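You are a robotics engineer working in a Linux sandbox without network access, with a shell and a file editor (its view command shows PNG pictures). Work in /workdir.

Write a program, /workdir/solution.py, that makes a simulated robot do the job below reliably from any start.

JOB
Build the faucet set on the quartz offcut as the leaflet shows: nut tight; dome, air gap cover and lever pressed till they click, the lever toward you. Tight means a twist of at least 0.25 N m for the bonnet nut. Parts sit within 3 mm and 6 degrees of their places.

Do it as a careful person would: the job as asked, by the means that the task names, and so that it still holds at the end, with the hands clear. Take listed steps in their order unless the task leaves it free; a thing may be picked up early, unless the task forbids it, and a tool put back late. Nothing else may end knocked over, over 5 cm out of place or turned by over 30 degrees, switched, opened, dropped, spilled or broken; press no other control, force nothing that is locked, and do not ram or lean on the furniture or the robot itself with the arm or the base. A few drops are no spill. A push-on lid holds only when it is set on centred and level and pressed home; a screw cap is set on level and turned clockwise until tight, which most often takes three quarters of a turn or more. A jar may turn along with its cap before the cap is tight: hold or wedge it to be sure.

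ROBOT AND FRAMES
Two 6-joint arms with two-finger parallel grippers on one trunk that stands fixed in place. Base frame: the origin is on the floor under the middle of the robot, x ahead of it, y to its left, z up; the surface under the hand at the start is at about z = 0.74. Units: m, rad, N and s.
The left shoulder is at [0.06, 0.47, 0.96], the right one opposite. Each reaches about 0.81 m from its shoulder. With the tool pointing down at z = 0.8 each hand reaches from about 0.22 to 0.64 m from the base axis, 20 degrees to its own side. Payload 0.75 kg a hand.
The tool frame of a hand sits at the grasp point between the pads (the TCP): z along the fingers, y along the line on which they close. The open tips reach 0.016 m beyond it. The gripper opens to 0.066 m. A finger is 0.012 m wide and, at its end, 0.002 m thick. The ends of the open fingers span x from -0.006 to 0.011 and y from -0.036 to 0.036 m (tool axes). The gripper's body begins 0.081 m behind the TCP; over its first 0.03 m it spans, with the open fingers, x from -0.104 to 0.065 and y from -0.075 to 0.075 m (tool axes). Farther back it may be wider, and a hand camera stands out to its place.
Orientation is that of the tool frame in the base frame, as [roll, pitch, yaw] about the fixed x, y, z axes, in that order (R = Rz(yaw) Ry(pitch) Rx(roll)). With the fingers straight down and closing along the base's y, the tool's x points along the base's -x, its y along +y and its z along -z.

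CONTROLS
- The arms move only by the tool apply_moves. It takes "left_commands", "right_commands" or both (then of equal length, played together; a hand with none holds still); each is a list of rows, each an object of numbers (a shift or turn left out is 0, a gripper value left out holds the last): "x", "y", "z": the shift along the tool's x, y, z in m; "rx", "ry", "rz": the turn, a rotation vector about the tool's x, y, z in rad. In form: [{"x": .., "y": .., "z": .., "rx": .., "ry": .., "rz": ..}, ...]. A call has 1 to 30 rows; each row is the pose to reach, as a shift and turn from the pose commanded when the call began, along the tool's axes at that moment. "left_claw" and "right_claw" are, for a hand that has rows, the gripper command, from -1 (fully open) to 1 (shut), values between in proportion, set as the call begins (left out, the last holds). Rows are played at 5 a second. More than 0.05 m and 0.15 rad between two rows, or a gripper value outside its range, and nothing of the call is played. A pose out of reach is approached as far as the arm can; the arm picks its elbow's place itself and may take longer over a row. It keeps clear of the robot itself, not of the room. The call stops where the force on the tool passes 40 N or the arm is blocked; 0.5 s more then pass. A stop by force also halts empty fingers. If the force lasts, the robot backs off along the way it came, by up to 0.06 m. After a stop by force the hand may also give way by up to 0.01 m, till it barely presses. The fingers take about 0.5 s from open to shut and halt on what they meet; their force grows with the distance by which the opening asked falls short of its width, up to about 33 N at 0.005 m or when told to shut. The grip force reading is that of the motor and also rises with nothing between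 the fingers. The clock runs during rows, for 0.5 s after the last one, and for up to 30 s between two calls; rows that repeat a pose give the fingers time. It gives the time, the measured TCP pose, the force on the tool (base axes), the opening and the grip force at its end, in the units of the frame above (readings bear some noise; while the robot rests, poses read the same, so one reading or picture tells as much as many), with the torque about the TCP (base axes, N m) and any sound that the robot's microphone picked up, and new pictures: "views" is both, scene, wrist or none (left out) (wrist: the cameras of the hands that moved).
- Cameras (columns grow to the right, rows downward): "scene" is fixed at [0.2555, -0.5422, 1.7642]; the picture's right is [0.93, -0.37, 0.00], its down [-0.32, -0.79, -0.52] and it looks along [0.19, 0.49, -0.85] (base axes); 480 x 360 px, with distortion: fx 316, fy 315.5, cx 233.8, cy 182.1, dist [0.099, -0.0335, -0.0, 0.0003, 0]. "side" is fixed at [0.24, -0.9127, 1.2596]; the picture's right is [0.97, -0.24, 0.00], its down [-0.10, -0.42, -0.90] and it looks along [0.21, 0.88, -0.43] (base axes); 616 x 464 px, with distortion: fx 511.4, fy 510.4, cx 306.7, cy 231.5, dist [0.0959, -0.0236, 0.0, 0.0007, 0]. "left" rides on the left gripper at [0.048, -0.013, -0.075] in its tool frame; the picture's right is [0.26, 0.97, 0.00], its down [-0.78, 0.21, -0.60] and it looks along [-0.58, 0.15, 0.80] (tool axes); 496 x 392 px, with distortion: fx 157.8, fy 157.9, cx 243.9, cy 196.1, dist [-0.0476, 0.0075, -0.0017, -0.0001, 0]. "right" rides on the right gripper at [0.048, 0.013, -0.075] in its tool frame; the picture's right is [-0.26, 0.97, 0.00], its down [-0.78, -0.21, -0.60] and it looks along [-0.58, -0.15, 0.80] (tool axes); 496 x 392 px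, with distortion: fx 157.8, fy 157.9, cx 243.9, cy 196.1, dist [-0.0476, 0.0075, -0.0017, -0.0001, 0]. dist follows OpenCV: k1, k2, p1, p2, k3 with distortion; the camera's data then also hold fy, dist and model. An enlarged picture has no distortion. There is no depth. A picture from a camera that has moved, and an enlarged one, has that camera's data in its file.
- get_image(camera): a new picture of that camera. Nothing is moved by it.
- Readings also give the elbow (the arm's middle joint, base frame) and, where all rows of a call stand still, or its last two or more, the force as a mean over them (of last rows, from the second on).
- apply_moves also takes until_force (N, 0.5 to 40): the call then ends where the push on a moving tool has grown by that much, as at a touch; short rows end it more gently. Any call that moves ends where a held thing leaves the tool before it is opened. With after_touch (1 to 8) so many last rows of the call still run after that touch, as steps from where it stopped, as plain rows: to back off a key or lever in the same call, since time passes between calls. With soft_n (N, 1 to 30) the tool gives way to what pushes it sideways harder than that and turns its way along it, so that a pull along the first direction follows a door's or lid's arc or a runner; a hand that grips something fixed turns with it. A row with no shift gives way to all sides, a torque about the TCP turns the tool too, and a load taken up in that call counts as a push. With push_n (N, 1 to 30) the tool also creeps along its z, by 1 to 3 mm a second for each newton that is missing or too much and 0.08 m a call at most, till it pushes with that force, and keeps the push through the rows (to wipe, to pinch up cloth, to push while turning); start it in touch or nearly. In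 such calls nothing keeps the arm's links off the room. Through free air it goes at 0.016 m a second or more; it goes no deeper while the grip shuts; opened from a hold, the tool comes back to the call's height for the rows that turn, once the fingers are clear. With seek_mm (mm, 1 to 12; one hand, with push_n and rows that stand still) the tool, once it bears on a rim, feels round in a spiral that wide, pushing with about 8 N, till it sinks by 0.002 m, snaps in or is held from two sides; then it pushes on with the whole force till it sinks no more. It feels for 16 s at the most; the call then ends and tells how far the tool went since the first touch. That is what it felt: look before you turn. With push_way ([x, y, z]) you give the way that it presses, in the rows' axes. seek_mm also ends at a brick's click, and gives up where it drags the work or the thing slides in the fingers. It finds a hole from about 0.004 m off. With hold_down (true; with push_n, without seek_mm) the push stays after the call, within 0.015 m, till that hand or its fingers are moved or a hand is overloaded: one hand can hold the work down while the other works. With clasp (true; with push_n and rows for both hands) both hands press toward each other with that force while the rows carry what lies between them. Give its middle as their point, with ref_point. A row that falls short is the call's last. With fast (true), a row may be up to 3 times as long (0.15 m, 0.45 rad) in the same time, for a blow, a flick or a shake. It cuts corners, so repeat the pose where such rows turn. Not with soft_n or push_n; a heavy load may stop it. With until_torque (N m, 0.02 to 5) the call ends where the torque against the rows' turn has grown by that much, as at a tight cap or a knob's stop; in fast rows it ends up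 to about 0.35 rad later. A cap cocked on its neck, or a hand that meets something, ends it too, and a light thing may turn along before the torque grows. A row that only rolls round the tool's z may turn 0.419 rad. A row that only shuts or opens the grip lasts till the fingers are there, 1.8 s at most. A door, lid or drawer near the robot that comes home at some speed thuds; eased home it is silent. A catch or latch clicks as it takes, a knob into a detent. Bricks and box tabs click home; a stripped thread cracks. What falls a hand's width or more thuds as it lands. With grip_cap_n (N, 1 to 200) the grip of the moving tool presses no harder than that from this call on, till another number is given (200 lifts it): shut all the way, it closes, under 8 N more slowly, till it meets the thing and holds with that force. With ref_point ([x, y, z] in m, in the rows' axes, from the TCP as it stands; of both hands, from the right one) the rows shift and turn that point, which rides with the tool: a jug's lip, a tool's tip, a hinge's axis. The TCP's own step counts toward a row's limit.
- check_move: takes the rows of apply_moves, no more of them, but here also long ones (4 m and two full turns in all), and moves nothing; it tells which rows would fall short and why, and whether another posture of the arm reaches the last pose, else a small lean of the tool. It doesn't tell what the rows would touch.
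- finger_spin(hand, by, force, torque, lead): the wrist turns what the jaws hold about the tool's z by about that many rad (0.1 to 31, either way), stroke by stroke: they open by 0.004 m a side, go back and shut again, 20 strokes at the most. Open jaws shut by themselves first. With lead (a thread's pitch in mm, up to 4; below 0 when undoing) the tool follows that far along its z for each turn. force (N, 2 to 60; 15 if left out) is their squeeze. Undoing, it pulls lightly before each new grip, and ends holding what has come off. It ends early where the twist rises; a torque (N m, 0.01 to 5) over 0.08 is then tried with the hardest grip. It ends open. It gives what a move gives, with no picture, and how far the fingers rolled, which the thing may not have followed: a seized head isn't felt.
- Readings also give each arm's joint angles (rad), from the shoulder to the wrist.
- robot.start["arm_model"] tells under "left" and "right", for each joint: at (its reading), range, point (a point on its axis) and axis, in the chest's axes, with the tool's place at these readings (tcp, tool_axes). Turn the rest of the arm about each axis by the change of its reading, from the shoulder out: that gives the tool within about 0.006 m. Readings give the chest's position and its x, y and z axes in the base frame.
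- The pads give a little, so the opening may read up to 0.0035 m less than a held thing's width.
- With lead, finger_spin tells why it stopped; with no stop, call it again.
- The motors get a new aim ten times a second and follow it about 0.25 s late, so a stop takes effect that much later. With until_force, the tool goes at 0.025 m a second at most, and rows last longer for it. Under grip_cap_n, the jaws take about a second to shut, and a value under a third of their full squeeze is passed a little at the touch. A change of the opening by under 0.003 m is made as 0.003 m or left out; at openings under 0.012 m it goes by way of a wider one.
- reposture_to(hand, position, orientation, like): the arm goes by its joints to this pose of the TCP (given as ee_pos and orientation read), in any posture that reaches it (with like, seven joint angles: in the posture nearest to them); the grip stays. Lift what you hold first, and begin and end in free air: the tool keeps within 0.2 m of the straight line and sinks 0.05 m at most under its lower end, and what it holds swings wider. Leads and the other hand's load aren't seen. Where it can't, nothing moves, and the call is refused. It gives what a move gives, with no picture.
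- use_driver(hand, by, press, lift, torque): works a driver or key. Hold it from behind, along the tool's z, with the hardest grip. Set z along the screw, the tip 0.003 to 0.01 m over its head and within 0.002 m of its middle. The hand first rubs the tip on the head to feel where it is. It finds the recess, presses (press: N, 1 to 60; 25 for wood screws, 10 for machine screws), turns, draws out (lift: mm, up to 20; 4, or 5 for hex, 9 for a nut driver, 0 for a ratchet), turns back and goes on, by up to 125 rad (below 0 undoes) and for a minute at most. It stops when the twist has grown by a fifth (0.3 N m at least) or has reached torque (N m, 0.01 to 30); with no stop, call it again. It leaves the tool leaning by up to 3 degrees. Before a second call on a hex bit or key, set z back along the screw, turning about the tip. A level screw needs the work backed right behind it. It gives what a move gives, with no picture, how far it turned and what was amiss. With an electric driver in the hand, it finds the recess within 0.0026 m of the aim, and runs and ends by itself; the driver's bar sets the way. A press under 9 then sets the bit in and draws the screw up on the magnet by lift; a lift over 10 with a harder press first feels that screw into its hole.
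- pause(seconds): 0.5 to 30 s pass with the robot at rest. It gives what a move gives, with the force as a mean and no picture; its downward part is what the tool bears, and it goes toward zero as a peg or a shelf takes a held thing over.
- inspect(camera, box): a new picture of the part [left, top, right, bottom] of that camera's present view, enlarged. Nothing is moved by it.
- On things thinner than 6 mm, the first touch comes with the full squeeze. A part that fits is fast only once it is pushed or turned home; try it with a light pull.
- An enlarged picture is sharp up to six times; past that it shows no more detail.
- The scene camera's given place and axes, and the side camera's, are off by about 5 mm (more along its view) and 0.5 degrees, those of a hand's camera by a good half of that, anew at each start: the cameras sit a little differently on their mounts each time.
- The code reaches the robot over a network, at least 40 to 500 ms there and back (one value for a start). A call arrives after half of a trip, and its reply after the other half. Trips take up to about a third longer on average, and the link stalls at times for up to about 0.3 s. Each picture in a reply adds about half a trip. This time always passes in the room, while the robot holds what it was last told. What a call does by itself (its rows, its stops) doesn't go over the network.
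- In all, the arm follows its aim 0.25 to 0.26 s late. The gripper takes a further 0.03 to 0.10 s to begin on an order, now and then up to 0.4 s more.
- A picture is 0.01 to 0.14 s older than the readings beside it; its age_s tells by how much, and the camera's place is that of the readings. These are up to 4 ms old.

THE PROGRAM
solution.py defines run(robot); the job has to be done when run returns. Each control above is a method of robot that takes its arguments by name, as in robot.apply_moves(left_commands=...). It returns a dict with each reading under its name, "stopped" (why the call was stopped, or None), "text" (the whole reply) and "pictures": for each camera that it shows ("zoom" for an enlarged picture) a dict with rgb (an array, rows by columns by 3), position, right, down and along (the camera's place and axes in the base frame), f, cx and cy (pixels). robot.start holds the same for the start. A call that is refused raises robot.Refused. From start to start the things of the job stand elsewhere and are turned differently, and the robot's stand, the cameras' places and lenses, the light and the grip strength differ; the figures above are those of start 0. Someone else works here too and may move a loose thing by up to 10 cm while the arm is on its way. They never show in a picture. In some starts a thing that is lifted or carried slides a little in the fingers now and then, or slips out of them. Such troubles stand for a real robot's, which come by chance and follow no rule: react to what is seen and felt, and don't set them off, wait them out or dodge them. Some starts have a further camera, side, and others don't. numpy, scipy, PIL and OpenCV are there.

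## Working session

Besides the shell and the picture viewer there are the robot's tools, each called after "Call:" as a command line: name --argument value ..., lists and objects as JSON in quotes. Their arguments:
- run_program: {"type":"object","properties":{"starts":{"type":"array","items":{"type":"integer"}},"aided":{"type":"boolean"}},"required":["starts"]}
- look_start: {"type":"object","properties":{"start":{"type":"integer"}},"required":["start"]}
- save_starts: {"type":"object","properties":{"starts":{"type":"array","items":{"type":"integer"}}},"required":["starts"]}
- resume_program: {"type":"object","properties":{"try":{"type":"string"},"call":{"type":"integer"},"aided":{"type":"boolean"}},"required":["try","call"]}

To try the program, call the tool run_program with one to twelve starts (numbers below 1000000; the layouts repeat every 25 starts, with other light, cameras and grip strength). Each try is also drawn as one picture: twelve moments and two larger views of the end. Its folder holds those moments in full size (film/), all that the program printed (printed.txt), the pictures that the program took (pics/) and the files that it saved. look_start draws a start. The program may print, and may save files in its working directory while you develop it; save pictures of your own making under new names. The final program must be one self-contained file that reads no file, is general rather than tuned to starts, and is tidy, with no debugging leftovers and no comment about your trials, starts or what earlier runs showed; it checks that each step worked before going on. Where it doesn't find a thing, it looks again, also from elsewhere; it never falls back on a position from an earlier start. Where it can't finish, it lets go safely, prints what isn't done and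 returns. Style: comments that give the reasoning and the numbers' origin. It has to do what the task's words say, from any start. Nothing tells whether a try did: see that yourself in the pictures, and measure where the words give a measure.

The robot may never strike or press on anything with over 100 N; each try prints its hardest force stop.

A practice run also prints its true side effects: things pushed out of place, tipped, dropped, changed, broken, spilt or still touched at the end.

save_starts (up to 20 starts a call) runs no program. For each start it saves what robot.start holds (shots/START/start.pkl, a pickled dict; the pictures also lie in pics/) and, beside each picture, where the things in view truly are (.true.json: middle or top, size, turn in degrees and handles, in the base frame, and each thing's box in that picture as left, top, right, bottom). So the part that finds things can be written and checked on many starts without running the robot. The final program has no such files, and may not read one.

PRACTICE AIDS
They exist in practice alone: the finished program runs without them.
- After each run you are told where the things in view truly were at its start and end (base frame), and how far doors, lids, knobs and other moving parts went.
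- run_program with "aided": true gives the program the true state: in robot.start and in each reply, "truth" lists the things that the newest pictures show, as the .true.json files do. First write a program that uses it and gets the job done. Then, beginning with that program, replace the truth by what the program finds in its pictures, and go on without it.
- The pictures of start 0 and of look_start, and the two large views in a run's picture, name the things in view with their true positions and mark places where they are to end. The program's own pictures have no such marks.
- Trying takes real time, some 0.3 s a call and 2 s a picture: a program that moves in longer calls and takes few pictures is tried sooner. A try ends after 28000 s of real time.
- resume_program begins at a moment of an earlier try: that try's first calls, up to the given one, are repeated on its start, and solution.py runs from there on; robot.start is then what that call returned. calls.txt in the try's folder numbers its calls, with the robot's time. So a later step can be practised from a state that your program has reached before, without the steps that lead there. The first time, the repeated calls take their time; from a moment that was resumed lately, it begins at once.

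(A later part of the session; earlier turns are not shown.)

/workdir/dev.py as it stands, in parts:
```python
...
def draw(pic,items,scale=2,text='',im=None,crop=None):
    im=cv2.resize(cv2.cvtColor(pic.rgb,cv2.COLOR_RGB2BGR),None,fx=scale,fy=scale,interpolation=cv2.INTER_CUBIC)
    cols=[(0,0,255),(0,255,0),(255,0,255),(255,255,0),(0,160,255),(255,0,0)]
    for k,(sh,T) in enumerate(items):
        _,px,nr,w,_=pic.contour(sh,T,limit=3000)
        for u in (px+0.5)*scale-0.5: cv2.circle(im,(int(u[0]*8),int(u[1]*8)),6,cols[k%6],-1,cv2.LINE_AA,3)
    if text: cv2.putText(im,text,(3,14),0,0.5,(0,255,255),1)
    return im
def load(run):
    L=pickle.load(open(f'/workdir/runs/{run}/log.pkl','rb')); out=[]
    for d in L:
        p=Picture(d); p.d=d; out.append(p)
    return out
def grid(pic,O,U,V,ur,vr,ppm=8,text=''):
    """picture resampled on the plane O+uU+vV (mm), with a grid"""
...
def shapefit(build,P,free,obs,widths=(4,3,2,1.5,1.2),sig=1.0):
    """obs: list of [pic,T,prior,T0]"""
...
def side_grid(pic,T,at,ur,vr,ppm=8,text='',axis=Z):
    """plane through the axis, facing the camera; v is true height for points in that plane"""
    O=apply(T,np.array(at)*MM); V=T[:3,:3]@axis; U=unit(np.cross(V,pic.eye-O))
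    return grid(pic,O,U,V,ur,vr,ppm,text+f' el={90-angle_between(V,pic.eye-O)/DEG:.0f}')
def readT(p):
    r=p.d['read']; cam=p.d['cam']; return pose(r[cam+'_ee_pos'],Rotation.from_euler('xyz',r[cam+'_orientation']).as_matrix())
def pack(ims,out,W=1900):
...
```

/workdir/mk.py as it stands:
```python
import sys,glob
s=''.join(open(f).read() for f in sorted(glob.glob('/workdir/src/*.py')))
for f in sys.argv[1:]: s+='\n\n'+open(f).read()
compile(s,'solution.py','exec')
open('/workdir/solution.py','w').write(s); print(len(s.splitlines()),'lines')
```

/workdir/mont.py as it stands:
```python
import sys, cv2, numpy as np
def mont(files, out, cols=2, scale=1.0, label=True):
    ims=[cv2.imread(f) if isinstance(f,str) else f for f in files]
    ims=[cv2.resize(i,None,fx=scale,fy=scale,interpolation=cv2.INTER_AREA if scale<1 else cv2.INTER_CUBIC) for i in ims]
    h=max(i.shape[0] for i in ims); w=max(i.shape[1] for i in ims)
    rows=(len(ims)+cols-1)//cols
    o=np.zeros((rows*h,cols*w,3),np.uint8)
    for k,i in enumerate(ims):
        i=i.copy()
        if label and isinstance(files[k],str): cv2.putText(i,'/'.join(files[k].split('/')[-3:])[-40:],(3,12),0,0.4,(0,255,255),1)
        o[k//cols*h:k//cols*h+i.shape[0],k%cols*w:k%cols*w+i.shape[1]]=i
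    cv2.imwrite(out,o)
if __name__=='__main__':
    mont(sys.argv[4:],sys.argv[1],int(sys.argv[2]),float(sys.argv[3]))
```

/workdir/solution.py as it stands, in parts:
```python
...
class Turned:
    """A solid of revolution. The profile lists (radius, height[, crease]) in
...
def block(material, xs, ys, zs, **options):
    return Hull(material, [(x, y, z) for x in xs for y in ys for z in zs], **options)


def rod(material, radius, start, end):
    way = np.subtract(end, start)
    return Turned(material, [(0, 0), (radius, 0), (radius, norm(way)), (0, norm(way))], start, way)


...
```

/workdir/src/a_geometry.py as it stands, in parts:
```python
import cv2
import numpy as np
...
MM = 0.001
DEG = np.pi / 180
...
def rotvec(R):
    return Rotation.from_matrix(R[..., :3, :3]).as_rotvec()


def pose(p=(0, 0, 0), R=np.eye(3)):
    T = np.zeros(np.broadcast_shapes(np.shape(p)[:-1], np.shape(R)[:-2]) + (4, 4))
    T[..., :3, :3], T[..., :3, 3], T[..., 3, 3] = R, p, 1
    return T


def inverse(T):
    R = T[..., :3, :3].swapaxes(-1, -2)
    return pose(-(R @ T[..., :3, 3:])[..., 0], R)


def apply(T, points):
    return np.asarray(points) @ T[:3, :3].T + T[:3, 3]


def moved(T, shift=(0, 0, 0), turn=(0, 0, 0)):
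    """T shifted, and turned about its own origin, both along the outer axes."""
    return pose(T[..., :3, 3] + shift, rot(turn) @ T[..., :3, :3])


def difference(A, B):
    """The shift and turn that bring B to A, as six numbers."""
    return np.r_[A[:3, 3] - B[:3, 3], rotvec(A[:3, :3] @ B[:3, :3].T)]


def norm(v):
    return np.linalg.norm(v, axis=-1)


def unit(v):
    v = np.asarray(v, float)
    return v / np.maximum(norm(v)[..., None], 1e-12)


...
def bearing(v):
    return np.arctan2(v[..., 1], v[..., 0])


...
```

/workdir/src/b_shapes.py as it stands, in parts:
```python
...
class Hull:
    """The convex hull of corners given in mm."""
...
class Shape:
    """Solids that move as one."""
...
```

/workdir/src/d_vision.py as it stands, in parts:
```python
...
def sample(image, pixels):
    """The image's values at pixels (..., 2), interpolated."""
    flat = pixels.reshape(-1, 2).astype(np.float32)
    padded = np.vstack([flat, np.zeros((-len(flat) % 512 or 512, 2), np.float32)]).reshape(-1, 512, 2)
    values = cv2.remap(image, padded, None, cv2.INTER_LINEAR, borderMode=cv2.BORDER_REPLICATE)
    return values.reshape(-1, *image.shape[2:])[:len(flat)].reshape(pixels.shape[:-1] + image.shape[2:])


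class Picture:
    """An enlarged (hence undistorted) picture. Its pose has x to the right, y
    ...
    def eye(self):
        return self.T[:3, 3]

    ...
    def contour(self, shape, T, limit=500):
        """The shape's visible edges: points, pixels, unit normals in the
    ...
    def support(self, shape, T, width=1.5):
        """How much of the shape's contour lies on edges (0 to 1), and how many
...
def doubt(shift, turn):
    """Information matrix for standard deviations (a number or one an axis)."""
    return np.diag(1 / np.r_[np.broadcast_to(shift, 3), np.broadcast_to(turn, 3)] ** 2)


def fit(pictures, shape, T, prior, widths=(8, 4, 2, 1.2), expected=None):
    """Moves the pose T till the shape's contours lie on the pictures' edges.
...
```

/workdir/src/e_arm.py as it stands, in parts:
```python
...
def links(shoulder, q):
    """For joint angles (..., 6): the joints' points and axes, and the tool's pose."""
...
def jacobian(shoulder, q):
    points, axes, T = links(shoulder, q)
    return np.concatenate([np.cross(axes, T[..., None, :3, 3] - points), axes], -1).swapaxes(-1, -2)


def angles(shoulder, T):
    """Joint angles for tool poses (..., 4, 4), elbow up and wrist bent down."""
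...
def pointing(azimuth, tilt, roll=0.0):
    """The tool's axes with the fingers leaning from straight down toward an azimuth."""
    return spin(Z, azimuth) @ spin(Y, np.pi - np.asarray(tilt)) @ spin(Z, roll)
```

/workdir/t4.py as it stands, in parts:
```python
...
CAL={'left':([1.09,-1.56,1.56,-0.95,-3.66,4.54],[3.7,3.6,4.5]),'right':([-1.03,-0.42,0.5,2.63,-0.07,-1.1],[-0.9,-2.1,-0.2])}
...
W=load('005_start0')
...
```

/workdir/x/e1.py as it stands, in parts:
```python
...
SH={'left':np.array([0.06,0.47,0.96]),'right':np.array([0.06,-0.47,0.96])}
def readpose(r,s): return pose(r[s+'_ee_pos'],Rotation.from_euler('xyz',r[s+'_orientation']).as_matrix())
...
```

View /workdir/v/a.png

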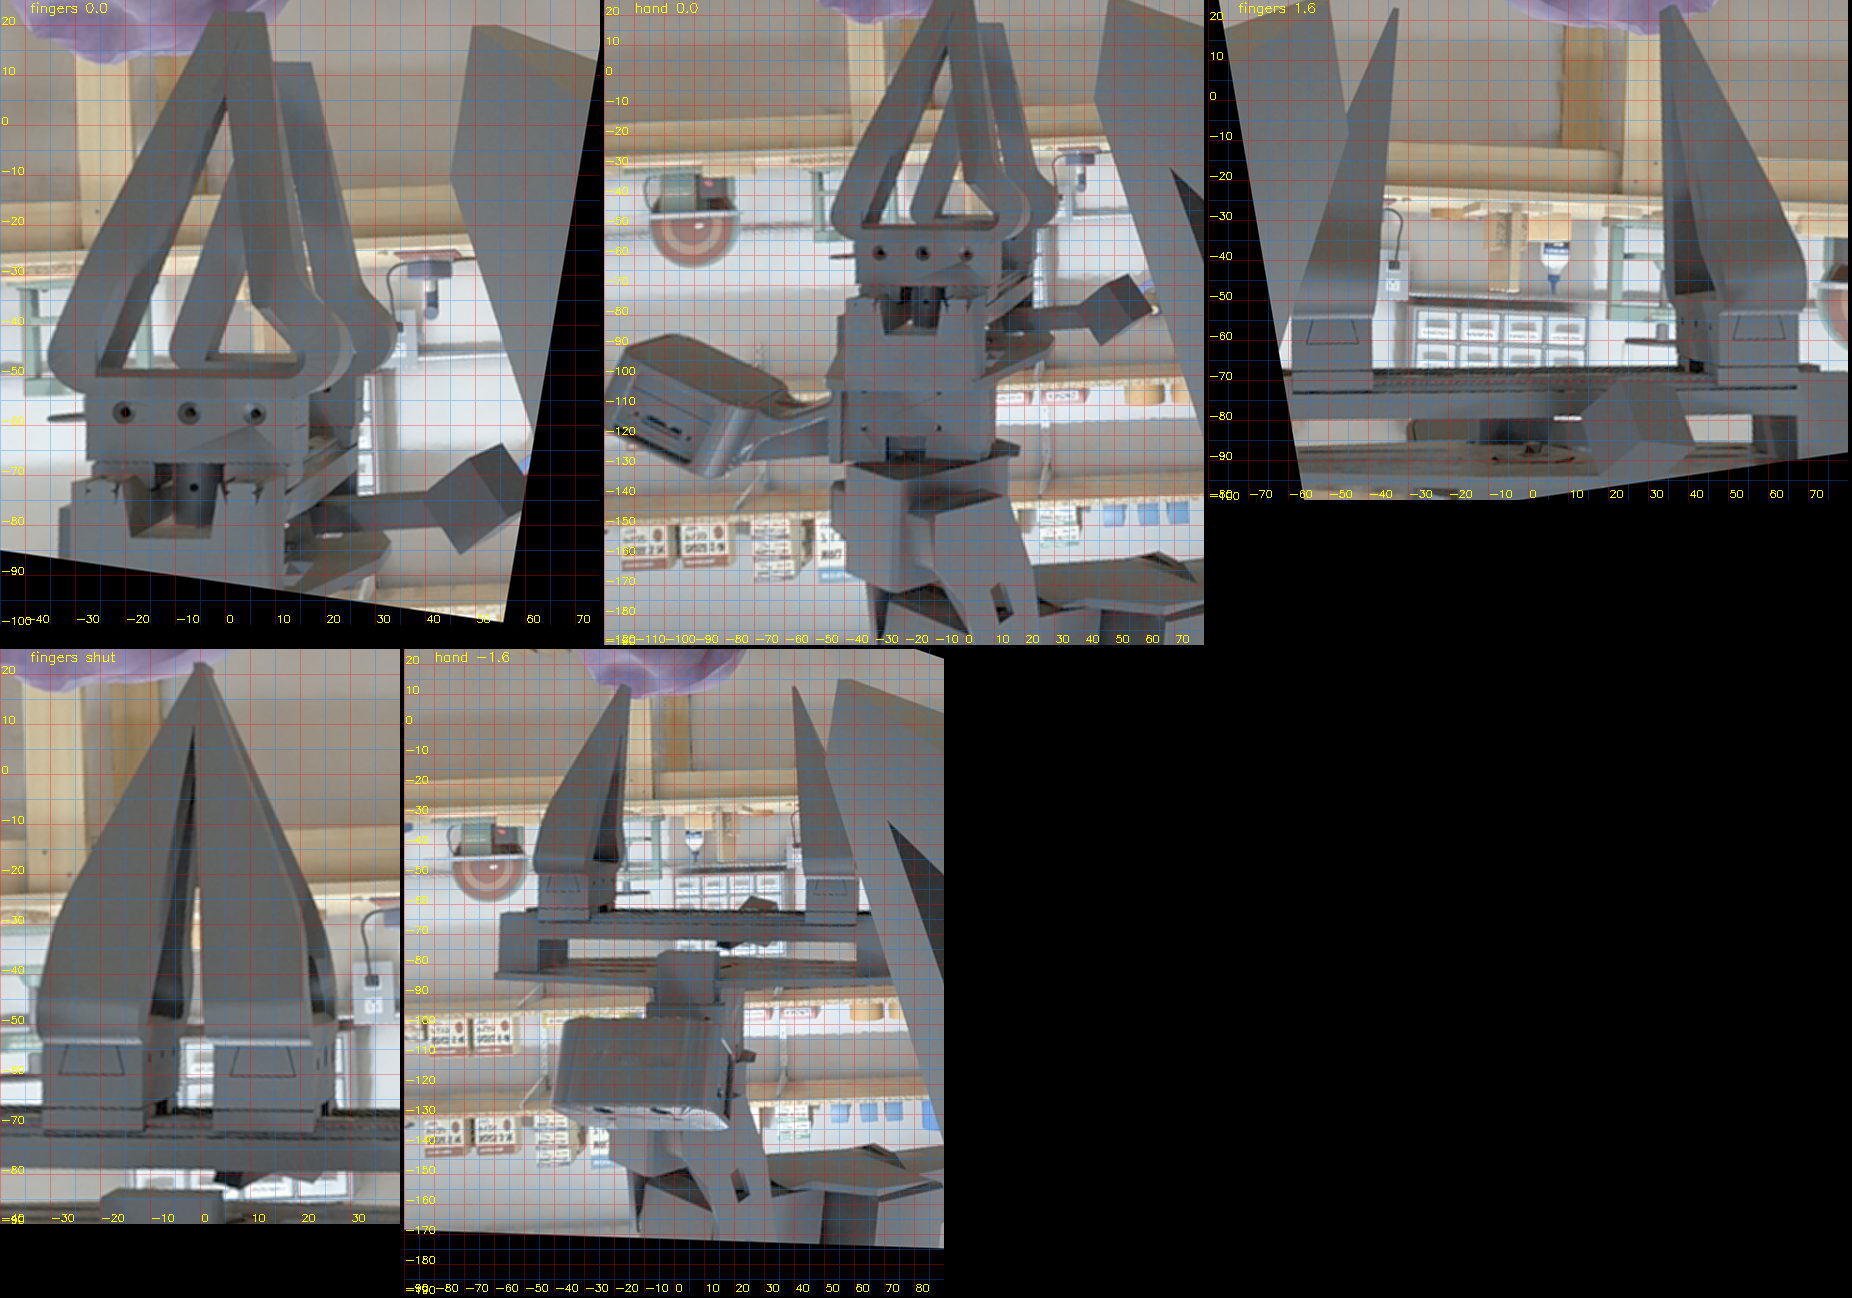

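```bash
cd /workdir; cat > t6.py <<'E'
from dev import *
from types import SimpleNamespace as NS
exec(open('x/e1.py').read())
def fingers(P,w=66):
    p=NS(**P); out=[]
    for s in(1,-1):
        out.append(Hull('black',[(x,s*(w/2+y),z) for xs,ys,z in(((p.a,p.b),(p.i,p.o),p.z),((p.a2,p.b2),(p.i2,p.o2),-20)) for x in xs for y in ys],crease=0,step=1*MM))
    S=Shape(*out); S.edges=S.edges[S.edges[:,2]>-0.017]; return S
obs=[]
for s in range(20):
    d=pickle.load(open(f'shots/{s}/start.pkl','rb'))
    for side in SH:
        p=dict(d['pictures'][side]); K=np.array([[p['f'],0,p['cx']],[0,p['fy'],p['cy']],[0,0,1]]); K2=np.array([[330,0,250],[0,330,220],[0,0,1.]])
        p['rgb']=cv2.remap(p['rgb'],*cv2.initUndistortRectifyMap(K,p['dist'],None,K2,(496,392),cv2.CV_32FC1),cv2.INTER_CUBIC); p['f'],p['cx'],p['cy']=330,250,220
        pic=Picture(p); pic.T=inverse(readpose(d,side))@pic.T; obs.append([pic,np.eye(4),doubt(0.003,0.005),np.eye(4)])
P=dict(a=-1.5,b=7.5,i=0,o=1.5,z=16,a2=-19.5,b2=12.7,i2=2,o2=17)
S=fingers(P)
def dark(pic,T):
    pts,px,nr,w,_=pic.contour(S,T); return (sample(pic.tones,px+3*nr)[:,0]-sample(pic.tones,px-3*nr)[:,0]).mean()
for o in obs:
    c=[fit([o[0]],S,moved(np.eye(4),np.random.randn(3)*0.003),o[2],(12,8,4,2,1.5),np.eye(4))[0] for k in range(4)]
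    o[1]=max(c,key=lambda T:o[0].support(S,T)[0])
for k in range(2): P=shapefit(fingers,P,list(P),obs,(3,2,1.5),1)
S=fingers(P); d=np.array([difference(o[1],o[3]) for o in obs])
print(d.mean(0)*1000,d.std(0)*1000,d[0]*1000,d[1]*1000); print(np.round([o[0].support(S,o[1])[0] for o in obs],2))
pack([draw(o[0],[(S,o[1])],1)[100:330] for o in obs[:6]],'v/a.png',1500)
E
python3 t6.py
```

```text
a=-1.89(0.40) b=8.05(0.37) i=0.98(0.23) o=2.64(0.25) z=17.87(0.63) a2=-14.56(0.51) b2=16.35(0.36) i2=4.17(0.28) o2=16.79(0.49)
a=-1.42(0.40) b=8.46(0.37) i=0.77(0.23) o=2.41(0.25) z=17.34(0.63) a2=-13.91(0.51) b2=16.65(0.36) i2=3.91(0.28) o2=16.34(0.49)
[ 0.109 -0.259 -0.074  2.458 -0.133  0.566] [2.261 2.036 2.966 3.596 3.16  4.47 ] [ 0.928 -5.099 -1.776 -1.635 -2.869  4.203] [ 0.141  2.067 -0.299 -4.135 -1.957 -2.203]
[0.61 0.66 0.63 0.61 0.67 0.65 0.62 0.66 0.64 0.6  0.65 0.65 0.58 0.71 0.69 0.66 0.65 0.68 0.61 0.63 0.62 0.67 0.6  0.67 0.71 0.65 0.69 0.61 0.74 0.71 0.71 0.64 0.7  0.66 0.67 0.69 0.59 0.62 0.7
 0.71]
```

View /workdir/v/a.png

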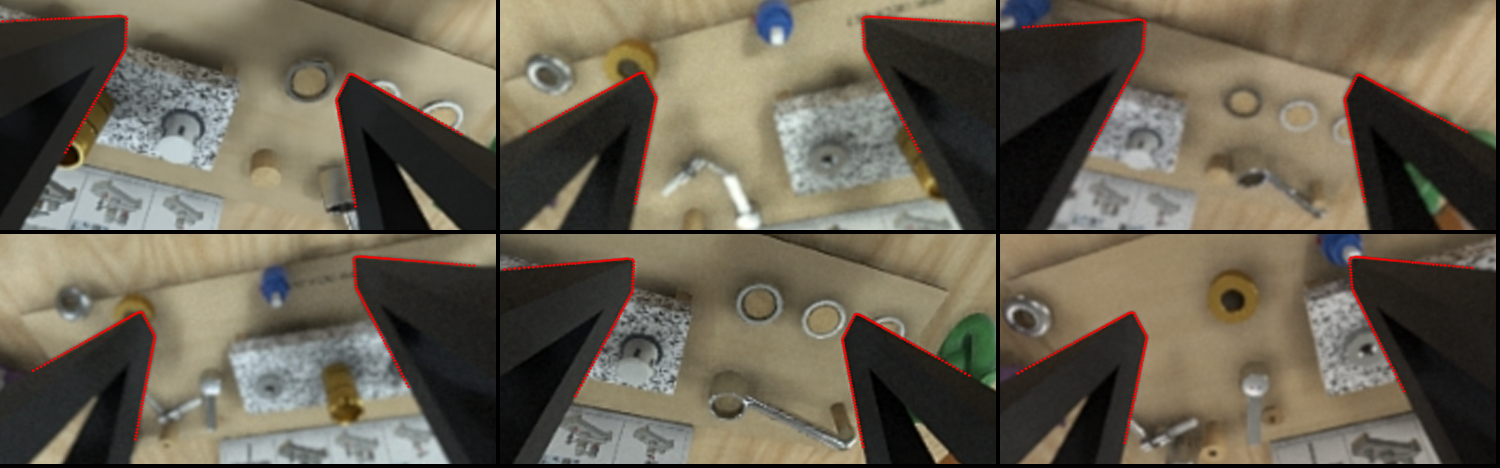

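```bash
cd /workdir; cat > t.py <<'E'
from t4 import *
exec(open('x/e1.py').read())
L=load('009_start0')
for p in L[1:5]: print(p.d['box'],p.f,p.centre,(inverse(readT(p))@p.T)[:3].ravel())
for t in L[3].d['truth']+L[1].d['truth']:
    if t['name'] in('faucet leaflet','purple t-shirt','polishing cloth'): print(t)
CAL['left']=([0.]*6,[0,0,0])
print([(i,p.d['tag'],p.d['cam']) for i,p in enumerate(W)][:23])
d=pickle.load(open('shots/0/start.pkl','rb'))
ims=[side_grid(D[3,'base ring'],pose([.45,.2,.752]),(0,0,0),(-40,40),(-15,35),6,'base'),side_grid(D[3,'bearing ring'],pose([.45,.285,.752]),(0,0,0),(-40,40),(-15,35),6,'bear')]
ims.append(side_grid(D[2,'swivel spout'],pose([.595,.2,.752]),(0,0,0),(-40,40),(-15,60),6,'hub peg'))
ims.append(grid(W[39],np.array([.65,-.315,.799]),Y,X,(-30,30),(-30,30),6,'holder top'))
ims.append(side_grid(W[41],pose([.645,-.315,.752]),(0,0,0),(-40,40),(-15,60),6,'holder'))
ims.append(side_grid(D[3,'faucet lever'],pose([.645,-.23,.752]),(0,0,0),(-40,40),(-15,60),6,'lever stand'))
ims.append(side_grid(W[14],pose([.595,.2,.752]),(0,0,0),(-40,40),(-25,60),6,'hub peg'))
pack(ims,'v/a.png')
print([k for k in D])
E
python3 t.py
```

```text
[0, 0, 496, 392] 146.0 [243.5 192. ] [-0.255 -0.777 -0.575  0.048  0.967 -0.202 -0.156  0.014  0.005 -0.596  0.803 -0.074]
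[100, 100, 400, 337] 242.0 [237.3 154.7] [-0.255 -0.777 -0.575  0.048  0.967 -0.202 -0.156  0.014  0.005 -0.596  0.803 -0.074]
[np.float64(142.35439567527783), np.float64(137.63074060350854), np.float64(278.5115997430164), np.float64(245.23885349575355)] 553.7 [370.7 211.6] [ 0.256 -0.777 -0.576  0.047  0.967  0.205  0.153 -0.014 -0.001 -0.596  0.803 -0.074]
[np.float64(172.57038416515718), np.float64(139.805752627656), np.float64(256.08058824678983), np.float64(205.805752627656)] 915.8 [424.2 335.3] [ 0.256 -0.777 -0.576  0.047  0.967  0.205  0.153 -0.014 -0.001 -0.596  0.803 -0.074]
[(0, 'station', 'left'), (1, 'station', 'left'), (2, 'station', 'left'), (3, 'station', 'left'), (4, 'station', 'left'), (5, 'station', 'left'), (6, 'body', 'left'), (7, 'gap', 'left'), (8, 'base ring', 'left'), (9, 'base ring_wide', 'left'), (10, 'base ring', 'left'), (11, 'bearing ring', 'left'), (12, 'bearing ring_wide', 'left'), (13, 'bearing ring', 'left'), (14, 'spout', 'left'), (15, 'spout', 'left'), (16, 'spout', 'left'), (17, 'station', 'right'), (18, 'station', 'right'), (19, 'station', 'right'), (20, 'station', 'right'), (21, 'station', 'right'), (22, 'station', 'right')]Traceback (most recent call last):
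  File "/workdir/t.py", line 10, in <module>
    ims=[side_grid(D[3,'base ring'],pose([.45,.2,.752]),(0,0,0),(-40,40),(-15,35),6,'base'),side_grid(D[3,'bearing ring'],pose([.45,.285,.752]),(0,0,0),(-40,40),(-15,35),6,'bear')]
                   ~^^^^^^^^^^^^^^^
TypeError: list indices must be integers or slices, not tuple
```

View /workdir/v/a.png

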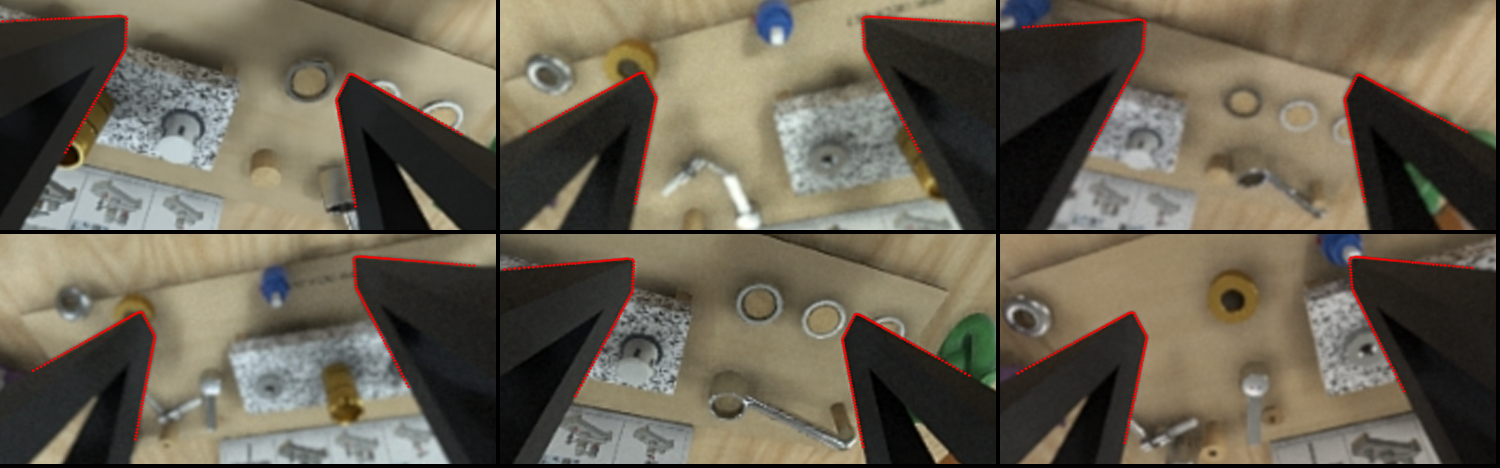

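```bash
cd /workdir; cat > src/c_models.py <<'E'


# ----------------------------------------------------------------------------
# The kit, in mm, as measured in enlarged pictures. A part's frame has its
# origin on the axis at the bottom, z up, and its front (tube, key, handle,
# nozzle) toward -x: the way it stands in the finished set.
# ----------------------------------------------------------------------------

FINE = 1.5 * MM

BASE_RING = Shape(Turned("chrome", [(21.9, 0, 0.7), (29, 0, 0.7), (29, 5), (26.8, 9.8, 1), (21.9, 9.8, 1)], step=FINE))
BEARING_RING = Shape(Turned("white", [(21.9, 0, 1), (27, 0, 1), (27, 3.2, 0.3), (26.2, 4), (22.9, 4, 0.3),
                                      (21.9, 3, 1)], step=FINE))
SPOUT = Shape(Turned("chrome", [(22, 0, 0.5), (27, 0, 1), (27, 48, 1), (22, 48, 1)]),
              rod("chrome", 10, (-25, 0, 20.4), (-167, 0, 73)), rod("chrome", 10, (-164, 0, 75), (-180, 0, 64)),
              Turned("chrome", [(0, 44.7), (11, 44.7, 1), (11, 64, 0.5), (0, 64)], at=(-180, 0, 0)))
CARTRIDGE = Shape(Turned("blue", [(0, 0), (15.9, 0, 0.5), (17.35, 1.5), (17.35, 35.3, 0.7), (15.4, 36.6, 0.3),
                                  (12.45, 36.6, 0.7), (12.45, 53.7, 0.7), (10.5, 55.2, 0.3), (0, 55.2)], step=FINE),
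                  block("white", (-4.4, 4.4), (-4.4, 4.4), (55.2, 73), step=FINE),
                  block("red", (-20.5, -17), (-2.5, 2.5), (12, 24), step=FINE))
NUT = Shape(Turned("brass", [(22, 0, 1), (26.35, 0, 1), (26.35, 24, 1), (13, 24, 1), (13, 14, 0.5), (22, 14)],
                   step=FINE))
DOME = Shape(Turned("chrome", [(22, 0, 1), (26.2, 0, 1), (26.2, 8), (24.1, 11.5), (21, 13.2), (13.2, 14.2, 1),
                               (13.2, 0, 0.3)], step=FINE))
LEVER = Shape(Turned("chrome", [(0, 0), (19.5, 0, 1), (19.5, 19), (16, 24.6, 1), (0, 24.6)]),
              Hull("chrome", [(x, y, z - d) for x, z in ((-17, 21.2), (-97, 34)) for y in (-8.1, 8.1) for d in (0, 6)]))
COVER = Shape(Turned("chrome", [(0, 44), (19.5, 44), (19.5, 0, 1), (22.5, 0, 1), (22.5, 46), (20.1, 52, 1), (0, 52)]))
PUMP = Shape(Turned("white", [(0, 0), (3.1, 0), (5.6, 2.5), (5.6, 44.5), (0, 44.5)], step=FINE),
             Turned("chrome", [(0, 44.5), (12.9, 44.5, 1), (12.9, 59, 1), (5.1, 59, 0.7), (5.1, 75, 0.7),
                               (12.9, 75, 1), (12.9, 88), (11.4, 89.5, 1), (0, 89.5)], step=FINE),
             rod("chrome", 3.5, (-12, 0, 84), (-60, 0, 82)), rod("chrome", 3.3, (-59, 0, 83), (-66, 0, 74)))

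# The slab with what is fixed to it: the faucet body, the air gap's stub and
# the soap flange. The origin is on the body's axis in the slab's top face.
SIDE = 95
SLAB = Shape(block("quartz", (-60, 60), (-140, 140), (-30, 0), step=4 * MM),
             Turned("brass", [(0, 0), (21.1, 0, 1), (21.1, 17.9, 1), (21.1, 20.1, 1), (21.1, 46.9, 1), (21.1, 49.1, 1),
                              (21.1, 74.5), (19.6, 76, 0.7), (19, 76, 0.7), (17.8, 74.8, 0.5), (17.8, 45), (0, 45)]),
             Turned("white", [(0, 0), (24, 0, 1), (24, 3, 0.5), (18.6, 3, 1), (18.6, 39, 0.5), (15.5, 42, 0.3),
                              (0, 42)], at=(0, SIDE, 0)),
             Turned("chrome", [(0, 0), (19.4, 0, 1), (19.4, 14, 1), (8.7, 14, 1), (6, 11.5, 1), (6, 1), (0, 1)],
                    at=(0, -SIDE, 0)))


def peg(x, y, radius, height):
    return Turned("wood", [(0, -55), (radius, -55, 0.5), (radius, height - 55, 1), (0, height - 55)], (x, y, 0),
                  step=3 * MM)


# The kit board under the slab, with its stands, in the slab's frame.
BOARD_X, BOARD_Y, BOARD_TOP, TABLE_TOP = (-150, 170), (-440, 440), -55, -67
BOARD = Shape(block("wood", BOARD_X, BOARD_Y, (TABLE_TOP, BOARD_TOP), step=8 * MM))
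STANDS = Shape(peg(70, 215, 17, 35), peg(70, 395, 12, 45), peg(119, -215, 5, 17), peg(125, -300, 15, 47))


# ----------------------------------------------------------------------------
# The gripper, in mm along the tool's axes, from the task's figures and from
# pictures that one hand took of the other
# ----------------------------------------------------------------------------

WIDEST = 0.066
# Cuts through a finger: z, the span in x, and the span in y beyond half the opening.
FINGER_CUTS = [(16, (-1.3, 8.4), (0.2, 1.9)), (-20, (-13.6, 16.5), (3.3, 15.6)), (-36, (-24, 20), (4, 22)),
               (-52, (-33, 30), (5, 26)), (-75, (-26, 21), (6, 25))]
PAD = np.array([3.5, 0, 8]) * MM       # the middle of a fingertip's solid end


@lru_cache(maxsize=64)
def fingers(opening_mm, cuts=len(FINGER_CUTS)):
    return Shape(*(Hull("black", [(x, side * (opening_mm / 2 + y), z) for z, xs, ys in pair for x in xs for y in ys],
                        crease=0, step=(1 if cuts == 2 else 6) * MM)
                   for side in (1, -1) for pair in zip(FINGER_CUTS, FINGER_CUTS[1:cuts])))


@lru_cache(maxsize=2)
def palm(camera_side):
    """The rail, the wrist, the hand camera on its stalk and the bracket opposite."""
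    coarse = dict(step=10 * MM)
    return Shape(block("black", (-30, 20), (-75, 75), (-105, -75), **coarse),
                 block("black", (-34, 30), (-35, 35), (-215, -105), **coarse),
                 block("black", (20, 65), (-2 * camera_side, 32 * camera_side), (-96, -68), **coarse),
                 block("black", (-125, -30), (-26, 26), (-148, -92), **coarse))
E
sed -i 's/^import cv2$/from functools import lru_cache\n\nimport cv2/' src/a_geometry.py
cat >> src/e_arm.py <<'E'


def leverage(shoulder, q):
    """Each joint's torque (N m) from the arm's weight, taken as 0.8 kg at the
    elbow, at the wrist and in the middle of the hand."""
    points, axes, T = links(shoulder, q)
    wrist = points[..., 3, :]
    torque = np.zeros(q.shape)
    for place, joints in (points[..., 2, :], 2), (wrist, 3), ((wrist + T[..., :3, 3]) / 2, 5):
        torque[..., :joints] += np.sum(axes * np.cross(place[..., None, :] - points, -7.85 * Z), -1)[..., :joints]
    return torque


# Joint stiffness (N m a rad), from the lag and the force read in pressing on the table.
STIFFNESS = np.array([43.0, 265, 227, 78, 37, 10.4])


class Arm:
    """One arm, moved by its joint angles.

    Two kinds of error are taken out here. The readings are off the truth by
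    joint offsets and sag (`errors`, found by Cell.calibrate), and the joints
    lag behind their aim by an amount that depends on the way they last moved.
    """

    def __init__(self, robot, side):
        self.robot, self.side = robot, side
        self.sign = 1 if side == "left" else -1
        start = robot.start
        self.shoulder = np.add(start["chest position"], start["arm_model"][side]["point"][1])
        self.lens = start["pictures"][side]
        self.errors = np.zeros(16)
        self.take(start)
        self.mount = inverse(self.read) @ Picture(self.lens).T
        self.aim, self.grip = self.read, WIDEST
        self.load = None

    def take(self, reply):
        self.reply = reply
        self.read = pose(reply[self.side + "_ee_pos"],
                         Rotation.from_euler("xyz", reply[self.side + "_orientation"]).as_matrix())
        self.q = angles(self.shoulder, self.read)
        self.width = reply[self.side + "_width"]

    def slack(self, q, errors):
        """True joint angles less those read."""
        return errors[:6] + np.r_[0, errors[6:10], 0] * leverage(self.shoulder, q)

    def tool(self, q=None, errors=None):
        """Where the tool truly is at these readings."""
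        q, errors = self.q if q is None else q, self.errors if errors is None else errors
        return links(self.shoulder, q + self.slack(q, errors))[2]

    def camera(self, q=None, errors=None):
        errors = self.errors if errors is None else errors
        return self.tool(q, errors) @ moved(self.mount, errors[10:13], errors[13:16])

    def joints(self, T):
        """The readings at which the tool truly is at T."""
        true = angles(self.shoulder, T)
        return true - self.slack(true - self.slack(true, self.errors), self.errors)

    def lag(self, q, way):
        """Aim less reading for joints that have just moved the given way (rad):
        friction and uncompensated weight, measured over moves in free air."""
        torque = leverage(self.shoulder, q)
        middle = -torque * [0, 0.0021, 0.0028, 0, 0.003, 0]
        half = np.array([0.003, 0.004, 0.0095, 0.004, 0.0045, 0.007]) + np.abs(torque) * [0, 0.0008, 0, 0, 0, 0]
        return middle + way * half

    def play(self, aims, opening=None, **options):
        """Plays commanded tool poses as rows. Returns why it stopped, or None."""
        if opening is not None:
            self.grip = opening
            options[self.side + "_claw"] = float(np.clip(1 - 2 * opening / WIDEST, -1, 1))
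        for first in range(0, len(aims), 30):
            rows = inverse(self.aim) @ aims[first:first + 30]
            options[self.side + "_commands"] = [dict(zip(("x", "y", "z", "rx", "ry", "rz"), row)) for row in
                                                np.hstack([rows[:, :3, 3], rotvec(rows)]).tolist()]
            self.take(self.robot.apply_moves(**options))
            self.aim = self.read if self.reply["stopped"] else self.aim @ rows[-1]
            if self.reply["stopped"]:
                break
        return self.reply["stopped"]

    def follow(self, corners, speed=0.15, push=None, rest=0, **options):
        """Goes through the given readings, along straight lines in joint space.

        `push` is a force (N, base axes) to end with if the tool is held there.
        """
        q, aim = self.q, angles(self.shoulder, self.aim)
        lag, path = aim - q, []
        for corner in corners:
            step = corner - q
            way = np.sign(step)
            # A joint that already pulls harder than expected keeps its pull over
            # a small step; one that hardly has to move isn't reversed.
            gap = self.lag(corner, way) - lag
            lag = lag + gap * np.clip(np.abs(step) / np.where(gap * way > 0, 0.0015, 0.04), 0, 1)
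            goal = corner + lag
            if push is not None:
                goal = goal + jacobian(self.shoulder, corner)[:3].T @ push / STIFFNESS
            probe = links(self.shoulder, np.linspace(aim, goal, 9))[2]
            turns = norm(rotvec(inverse(probe[:-1]) @ probe[1:]))
            # Five rows a second; a row may turn 0.15 rad.
            count = 8 * max(norm(np.diff(probe[:, :3, 3], axis=0)).max() * 5 / speed, turns.max() / min(0.13, speed))
            path.extend(np.linspace(aim, goal, 1 + max(1, int(np.ceil(count))))[1:])
            q, aim = corner, goal
        return self.play(links(self.shoulder, np.array(path + [aim] * rest))[2], **options)

    def line(self, T):
        """Readings along the straight way from here to T, a centimetre or 6 degrees apart."""
        here = self.tool()
        way = difference(T, here)
        steps = np.linspace(0, 1, 2 + int(max(norm(way[:3]) / 0.01, norm(way[3:]) / 0.1)))[1:, None]
        return self.joints(moved(here, steps * way[:3], steps * way[3:]))

    def settle(self, T, within=1 * MM, tries=5):
        """Repeats a move till the tool is at T; upright, twice the error is allowed."""
        for _ in range(tries):
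            if norm(difference(T, self.tool()) * [1, 1, 0.5, 0.05, 0.05, 0.05]) < within:
                return True
            self.follow([self.joints(T)], speed=0.04, rest=1)
        return False

    def look(self, point, radius):
        """An enlarged picture round a point, posed by the calibration."""
        x = apply(inverse(self.camera()), point)
        flat = x[:2] / max(x[2], 0.01)
        k1, k2 = self.lens["dist"][:2]
        square = min(flat @ flat, 4)
        size = np.array(self.lens["rgb"].shape[1::-1])
        middle = flat * (1 + k1 * square + k2 * square ** 2) * self.lens["f"] + [self.lens["cx"], self.lens["cy"]]
        # Past six times there is no more detail.
        half = size * np.clip(radius / norm(x) * (1 + square) ** 0.75 * self.lens["f"] / size[1], 1 / 12, 1 / 2)
        middle = np.clip(middle, half, size - half)
        box = np.r_[middle - half, middle + half].round().astype(int).tolist()
        picture = Picture(self.robot.inspect(camera=self.side, box=box)["pictures"]["zoom"])
        # The joints creep on at rest, so the picture's own place is the latest reading.
        self.read = moved(self.read, (picture.T @ inverse(self.mount) - self.read)[:3, 3])
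        picture.q = self.q = angles(self.shoulder, self.read)
        picture.T = self.camera()
        picture.scene = [(fingers(round(self.width / MM)), self.tool())]
        return picture
E
cat > x/e3.py <<'E'
import pickle
LOG=[];D=[]
def truth(robot,name,r=None):
    return [t for t in (r or robot.start)['truth'] if t['name']==name]
_look=Arm.look
def look(self,point,radius,tag=''):
    p=_look(self,point,radius); LOG.append(dict(rgb=p.rgb,f=p.f,cx=p.centre[0],cy=p.centre[1],position=p.eye,right=p.T[:3,0],down=p.T[:3,1],along=p.T[:3,2],q=p.q,aim=self.aim,side=self.side,tag=tag,width=self.width,mount=self.mount,tool=self.tool(),way=np.sign(angles(self.shoulder,self.aim)-self.q-self.lag(self.q,0)),errors=self.errors.copy())); return p
Arm.look=look
def dump(): pickle.dump(LOG,open('log.pkl','wb')); pickle.dump(D,open('sys.pkl','wb'))
def sync(a):
    a.take(a.robot.reposture_to(hand=a.side,position=list(a.read[:3,3]),orientation=list(Rotation.from_matrix(a.read[:3,:3]).as_euler('xyz'))))
E
cat > x/e4.py <<'E'
def viewq(a,P,d,az,el,roll):
    R=pointing(az,el-0.1,roll); T=pose(P-d*R@unit([-0.1,0,1])-R@a.mount[:3,3],R); return a.joints(T),T
def run(robot):
    A=[Arm(robot,s) for s in('left','right')]; rng=np.random.default_rng(1)
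    S=np.array(truth(robot,'quartz offcut')[0]['centre'])-[0,0,0.01]
    for a in A: sync(a)
    for a in A:
        a.look(apply(a.tool(),[0.003,0,0.005]),0.04,'fingers'); a.follow([np.array([0,-0.45,1.95,0,1.5,0])],speed=0.2)
    for a in A:
        az0=bearing(S-a.shoulder); n=0
        while n<22:
            q,T=viewq(a,S+[0,0,0.02],rng.uniform(0.2,0.42),az0+rng.uniform(-1.3,1.3),rng.uniform(0,1.0),rng.uniform(-1.5,1.5))
            if q[2]<0.85 or q[2]>2.5 or not 0.3<q[4]<2.1 or abs(q[3])>1.6 or abs(q[5])>2.6 or T[2,3]<0.97 or T[0,3]>0.62 or T[0,3]<0.25 or T[1,3]*a.sign<-0.2: continue
            n+=1; a.follow([q],speed=0.2,rest=1); D.append((a.side,'free',q,a.q,angles(a.shoulder,a.aim),0)); a.look(S+[0,0,0.02],0.15,'station')
        for k in range(6):
            T=pose(S+[0,0,0.16]+rng.normal(size=3)*0.01,pointing(az0+rng.uniform(-.3,.3),0.65))
            a.follow([a.joints(moved(T,[0,0,0.03]))],speed=0.2); e=[]
            for i in range(5):
                a.follow([a.joints(T)],speed=0.04,rest=1); e.append(difference(a.tool(),T)); D.append((a.side,'settle',a.joints(T),a.q,angles(a.shoulder,a.aim),0))
            T=moved(T,[0,0,-0.01]); a.follow(a.line(T),speed=0.015,rest=1); e.append(difference(a.tool(),T))
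            print(a.side,' | '.join(' '.join(f'{v*1000:4.1f}' for v in x[:3])+f' {norm(x[3:])/DEG:.1f}' for x in e))
        for P in ([[-.075,.215],[-.075,.3],[.07,.215],[.07,.395],[.2,.2]] if a.sign>0 else [[.119,-.215],[.125,-.3],[.2,-.2]]):
            P=S+np.r_[P,-0.04]
            for el in (0.3,1.0):
                q,T=viewq(a,P,0.24,bearing(P-a.shoulder),el,0); 
                a.follow([a.q-[0,.15,0,0,0,0],q-[0,.15,0,0,0,0],q],speed=0.2,rest=1); a.look(P,0.06 if P[0]-S[0]<0.19 else 0.4,'peg')
        a.follow([a.q-[0,.3,0,0,0,0],np.array([0,-0.45,1.95,0,1.5,0])],speed=0.2)
    dump()
E
python3 mk.py x/e3.py x/e4.py; python3 - <<'E'
exec(open('/workdir/solution.py').read())
import time
class R: start=pickle.load(open('/workdir/shots/0/start.pkl','rb'))
a=Arm(R,'right'); print(a.tool(np.array([0,-0.45,1.95,0,1.5,0])).round(2))
for q in ([.78,.52,1.29,0,.85,0],[0,-.28,2.07,0,1.35,0],[0,.7,.9,0,1.5,0]): q=np.array(q); print(leverage(a.shoulder,q).round(1),(a.lag(q,1)*1000).round(),(a.lag(q,-1)*1000).round())
E
```

```text
688 lines
[[-0.99  0.    0.14  0.31]
 [ 0.    1.    0.   -0.47]
 [-0.14  0.   -0.99  1.08]
 [ 0.    0.    0.    1.  ]]
[0.  9.7 4.9 0.  0.4 0. ] [ 3. -9. -4.  4.  3.  7.] [ -3. -32. -23.  -4.  -6.  -7.]
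[0.  4.  4.6 0.  0.  0. ] [ 3. -1. -3.  4.  4.  7.] [ -3. -16. -22.  -4.  -5.  -7.]
[ 0.  10.4  4.7  0.   0.   0. ] [ 3. -9. -4.  4.  4.  7.] [ -3. -34. -23.  -4.  -5.  -7.]
```

```bash
cd /workdir; python3 - <<'E'
s=open('src/e_arm.py').read()
s=s.replace("middle = -torque * [0, 0.0021, 0.0028, 0, 0.003, 0]","middle = -torque * [0, 0.0021, 0.002, 0, 0.003, 0]")
s=s.replace("np.array([0.003, 0.004, 0.0095, 0.004, 0.0045, 0.007]) + np.abs(torque) * [0, 0.0008, 0, 0, 0, 0]","np.array([0.003, 0.007, 0.010, 0.004, 0.0045, 0.007]) + np.abs(torque) * [0, 0.0006, 0, 0, 0, 0]")
open('src/e_arm.py','w').write(s)
E
python3 mk.py x/e3.py x/e4.py
```

```text
688 lines
```

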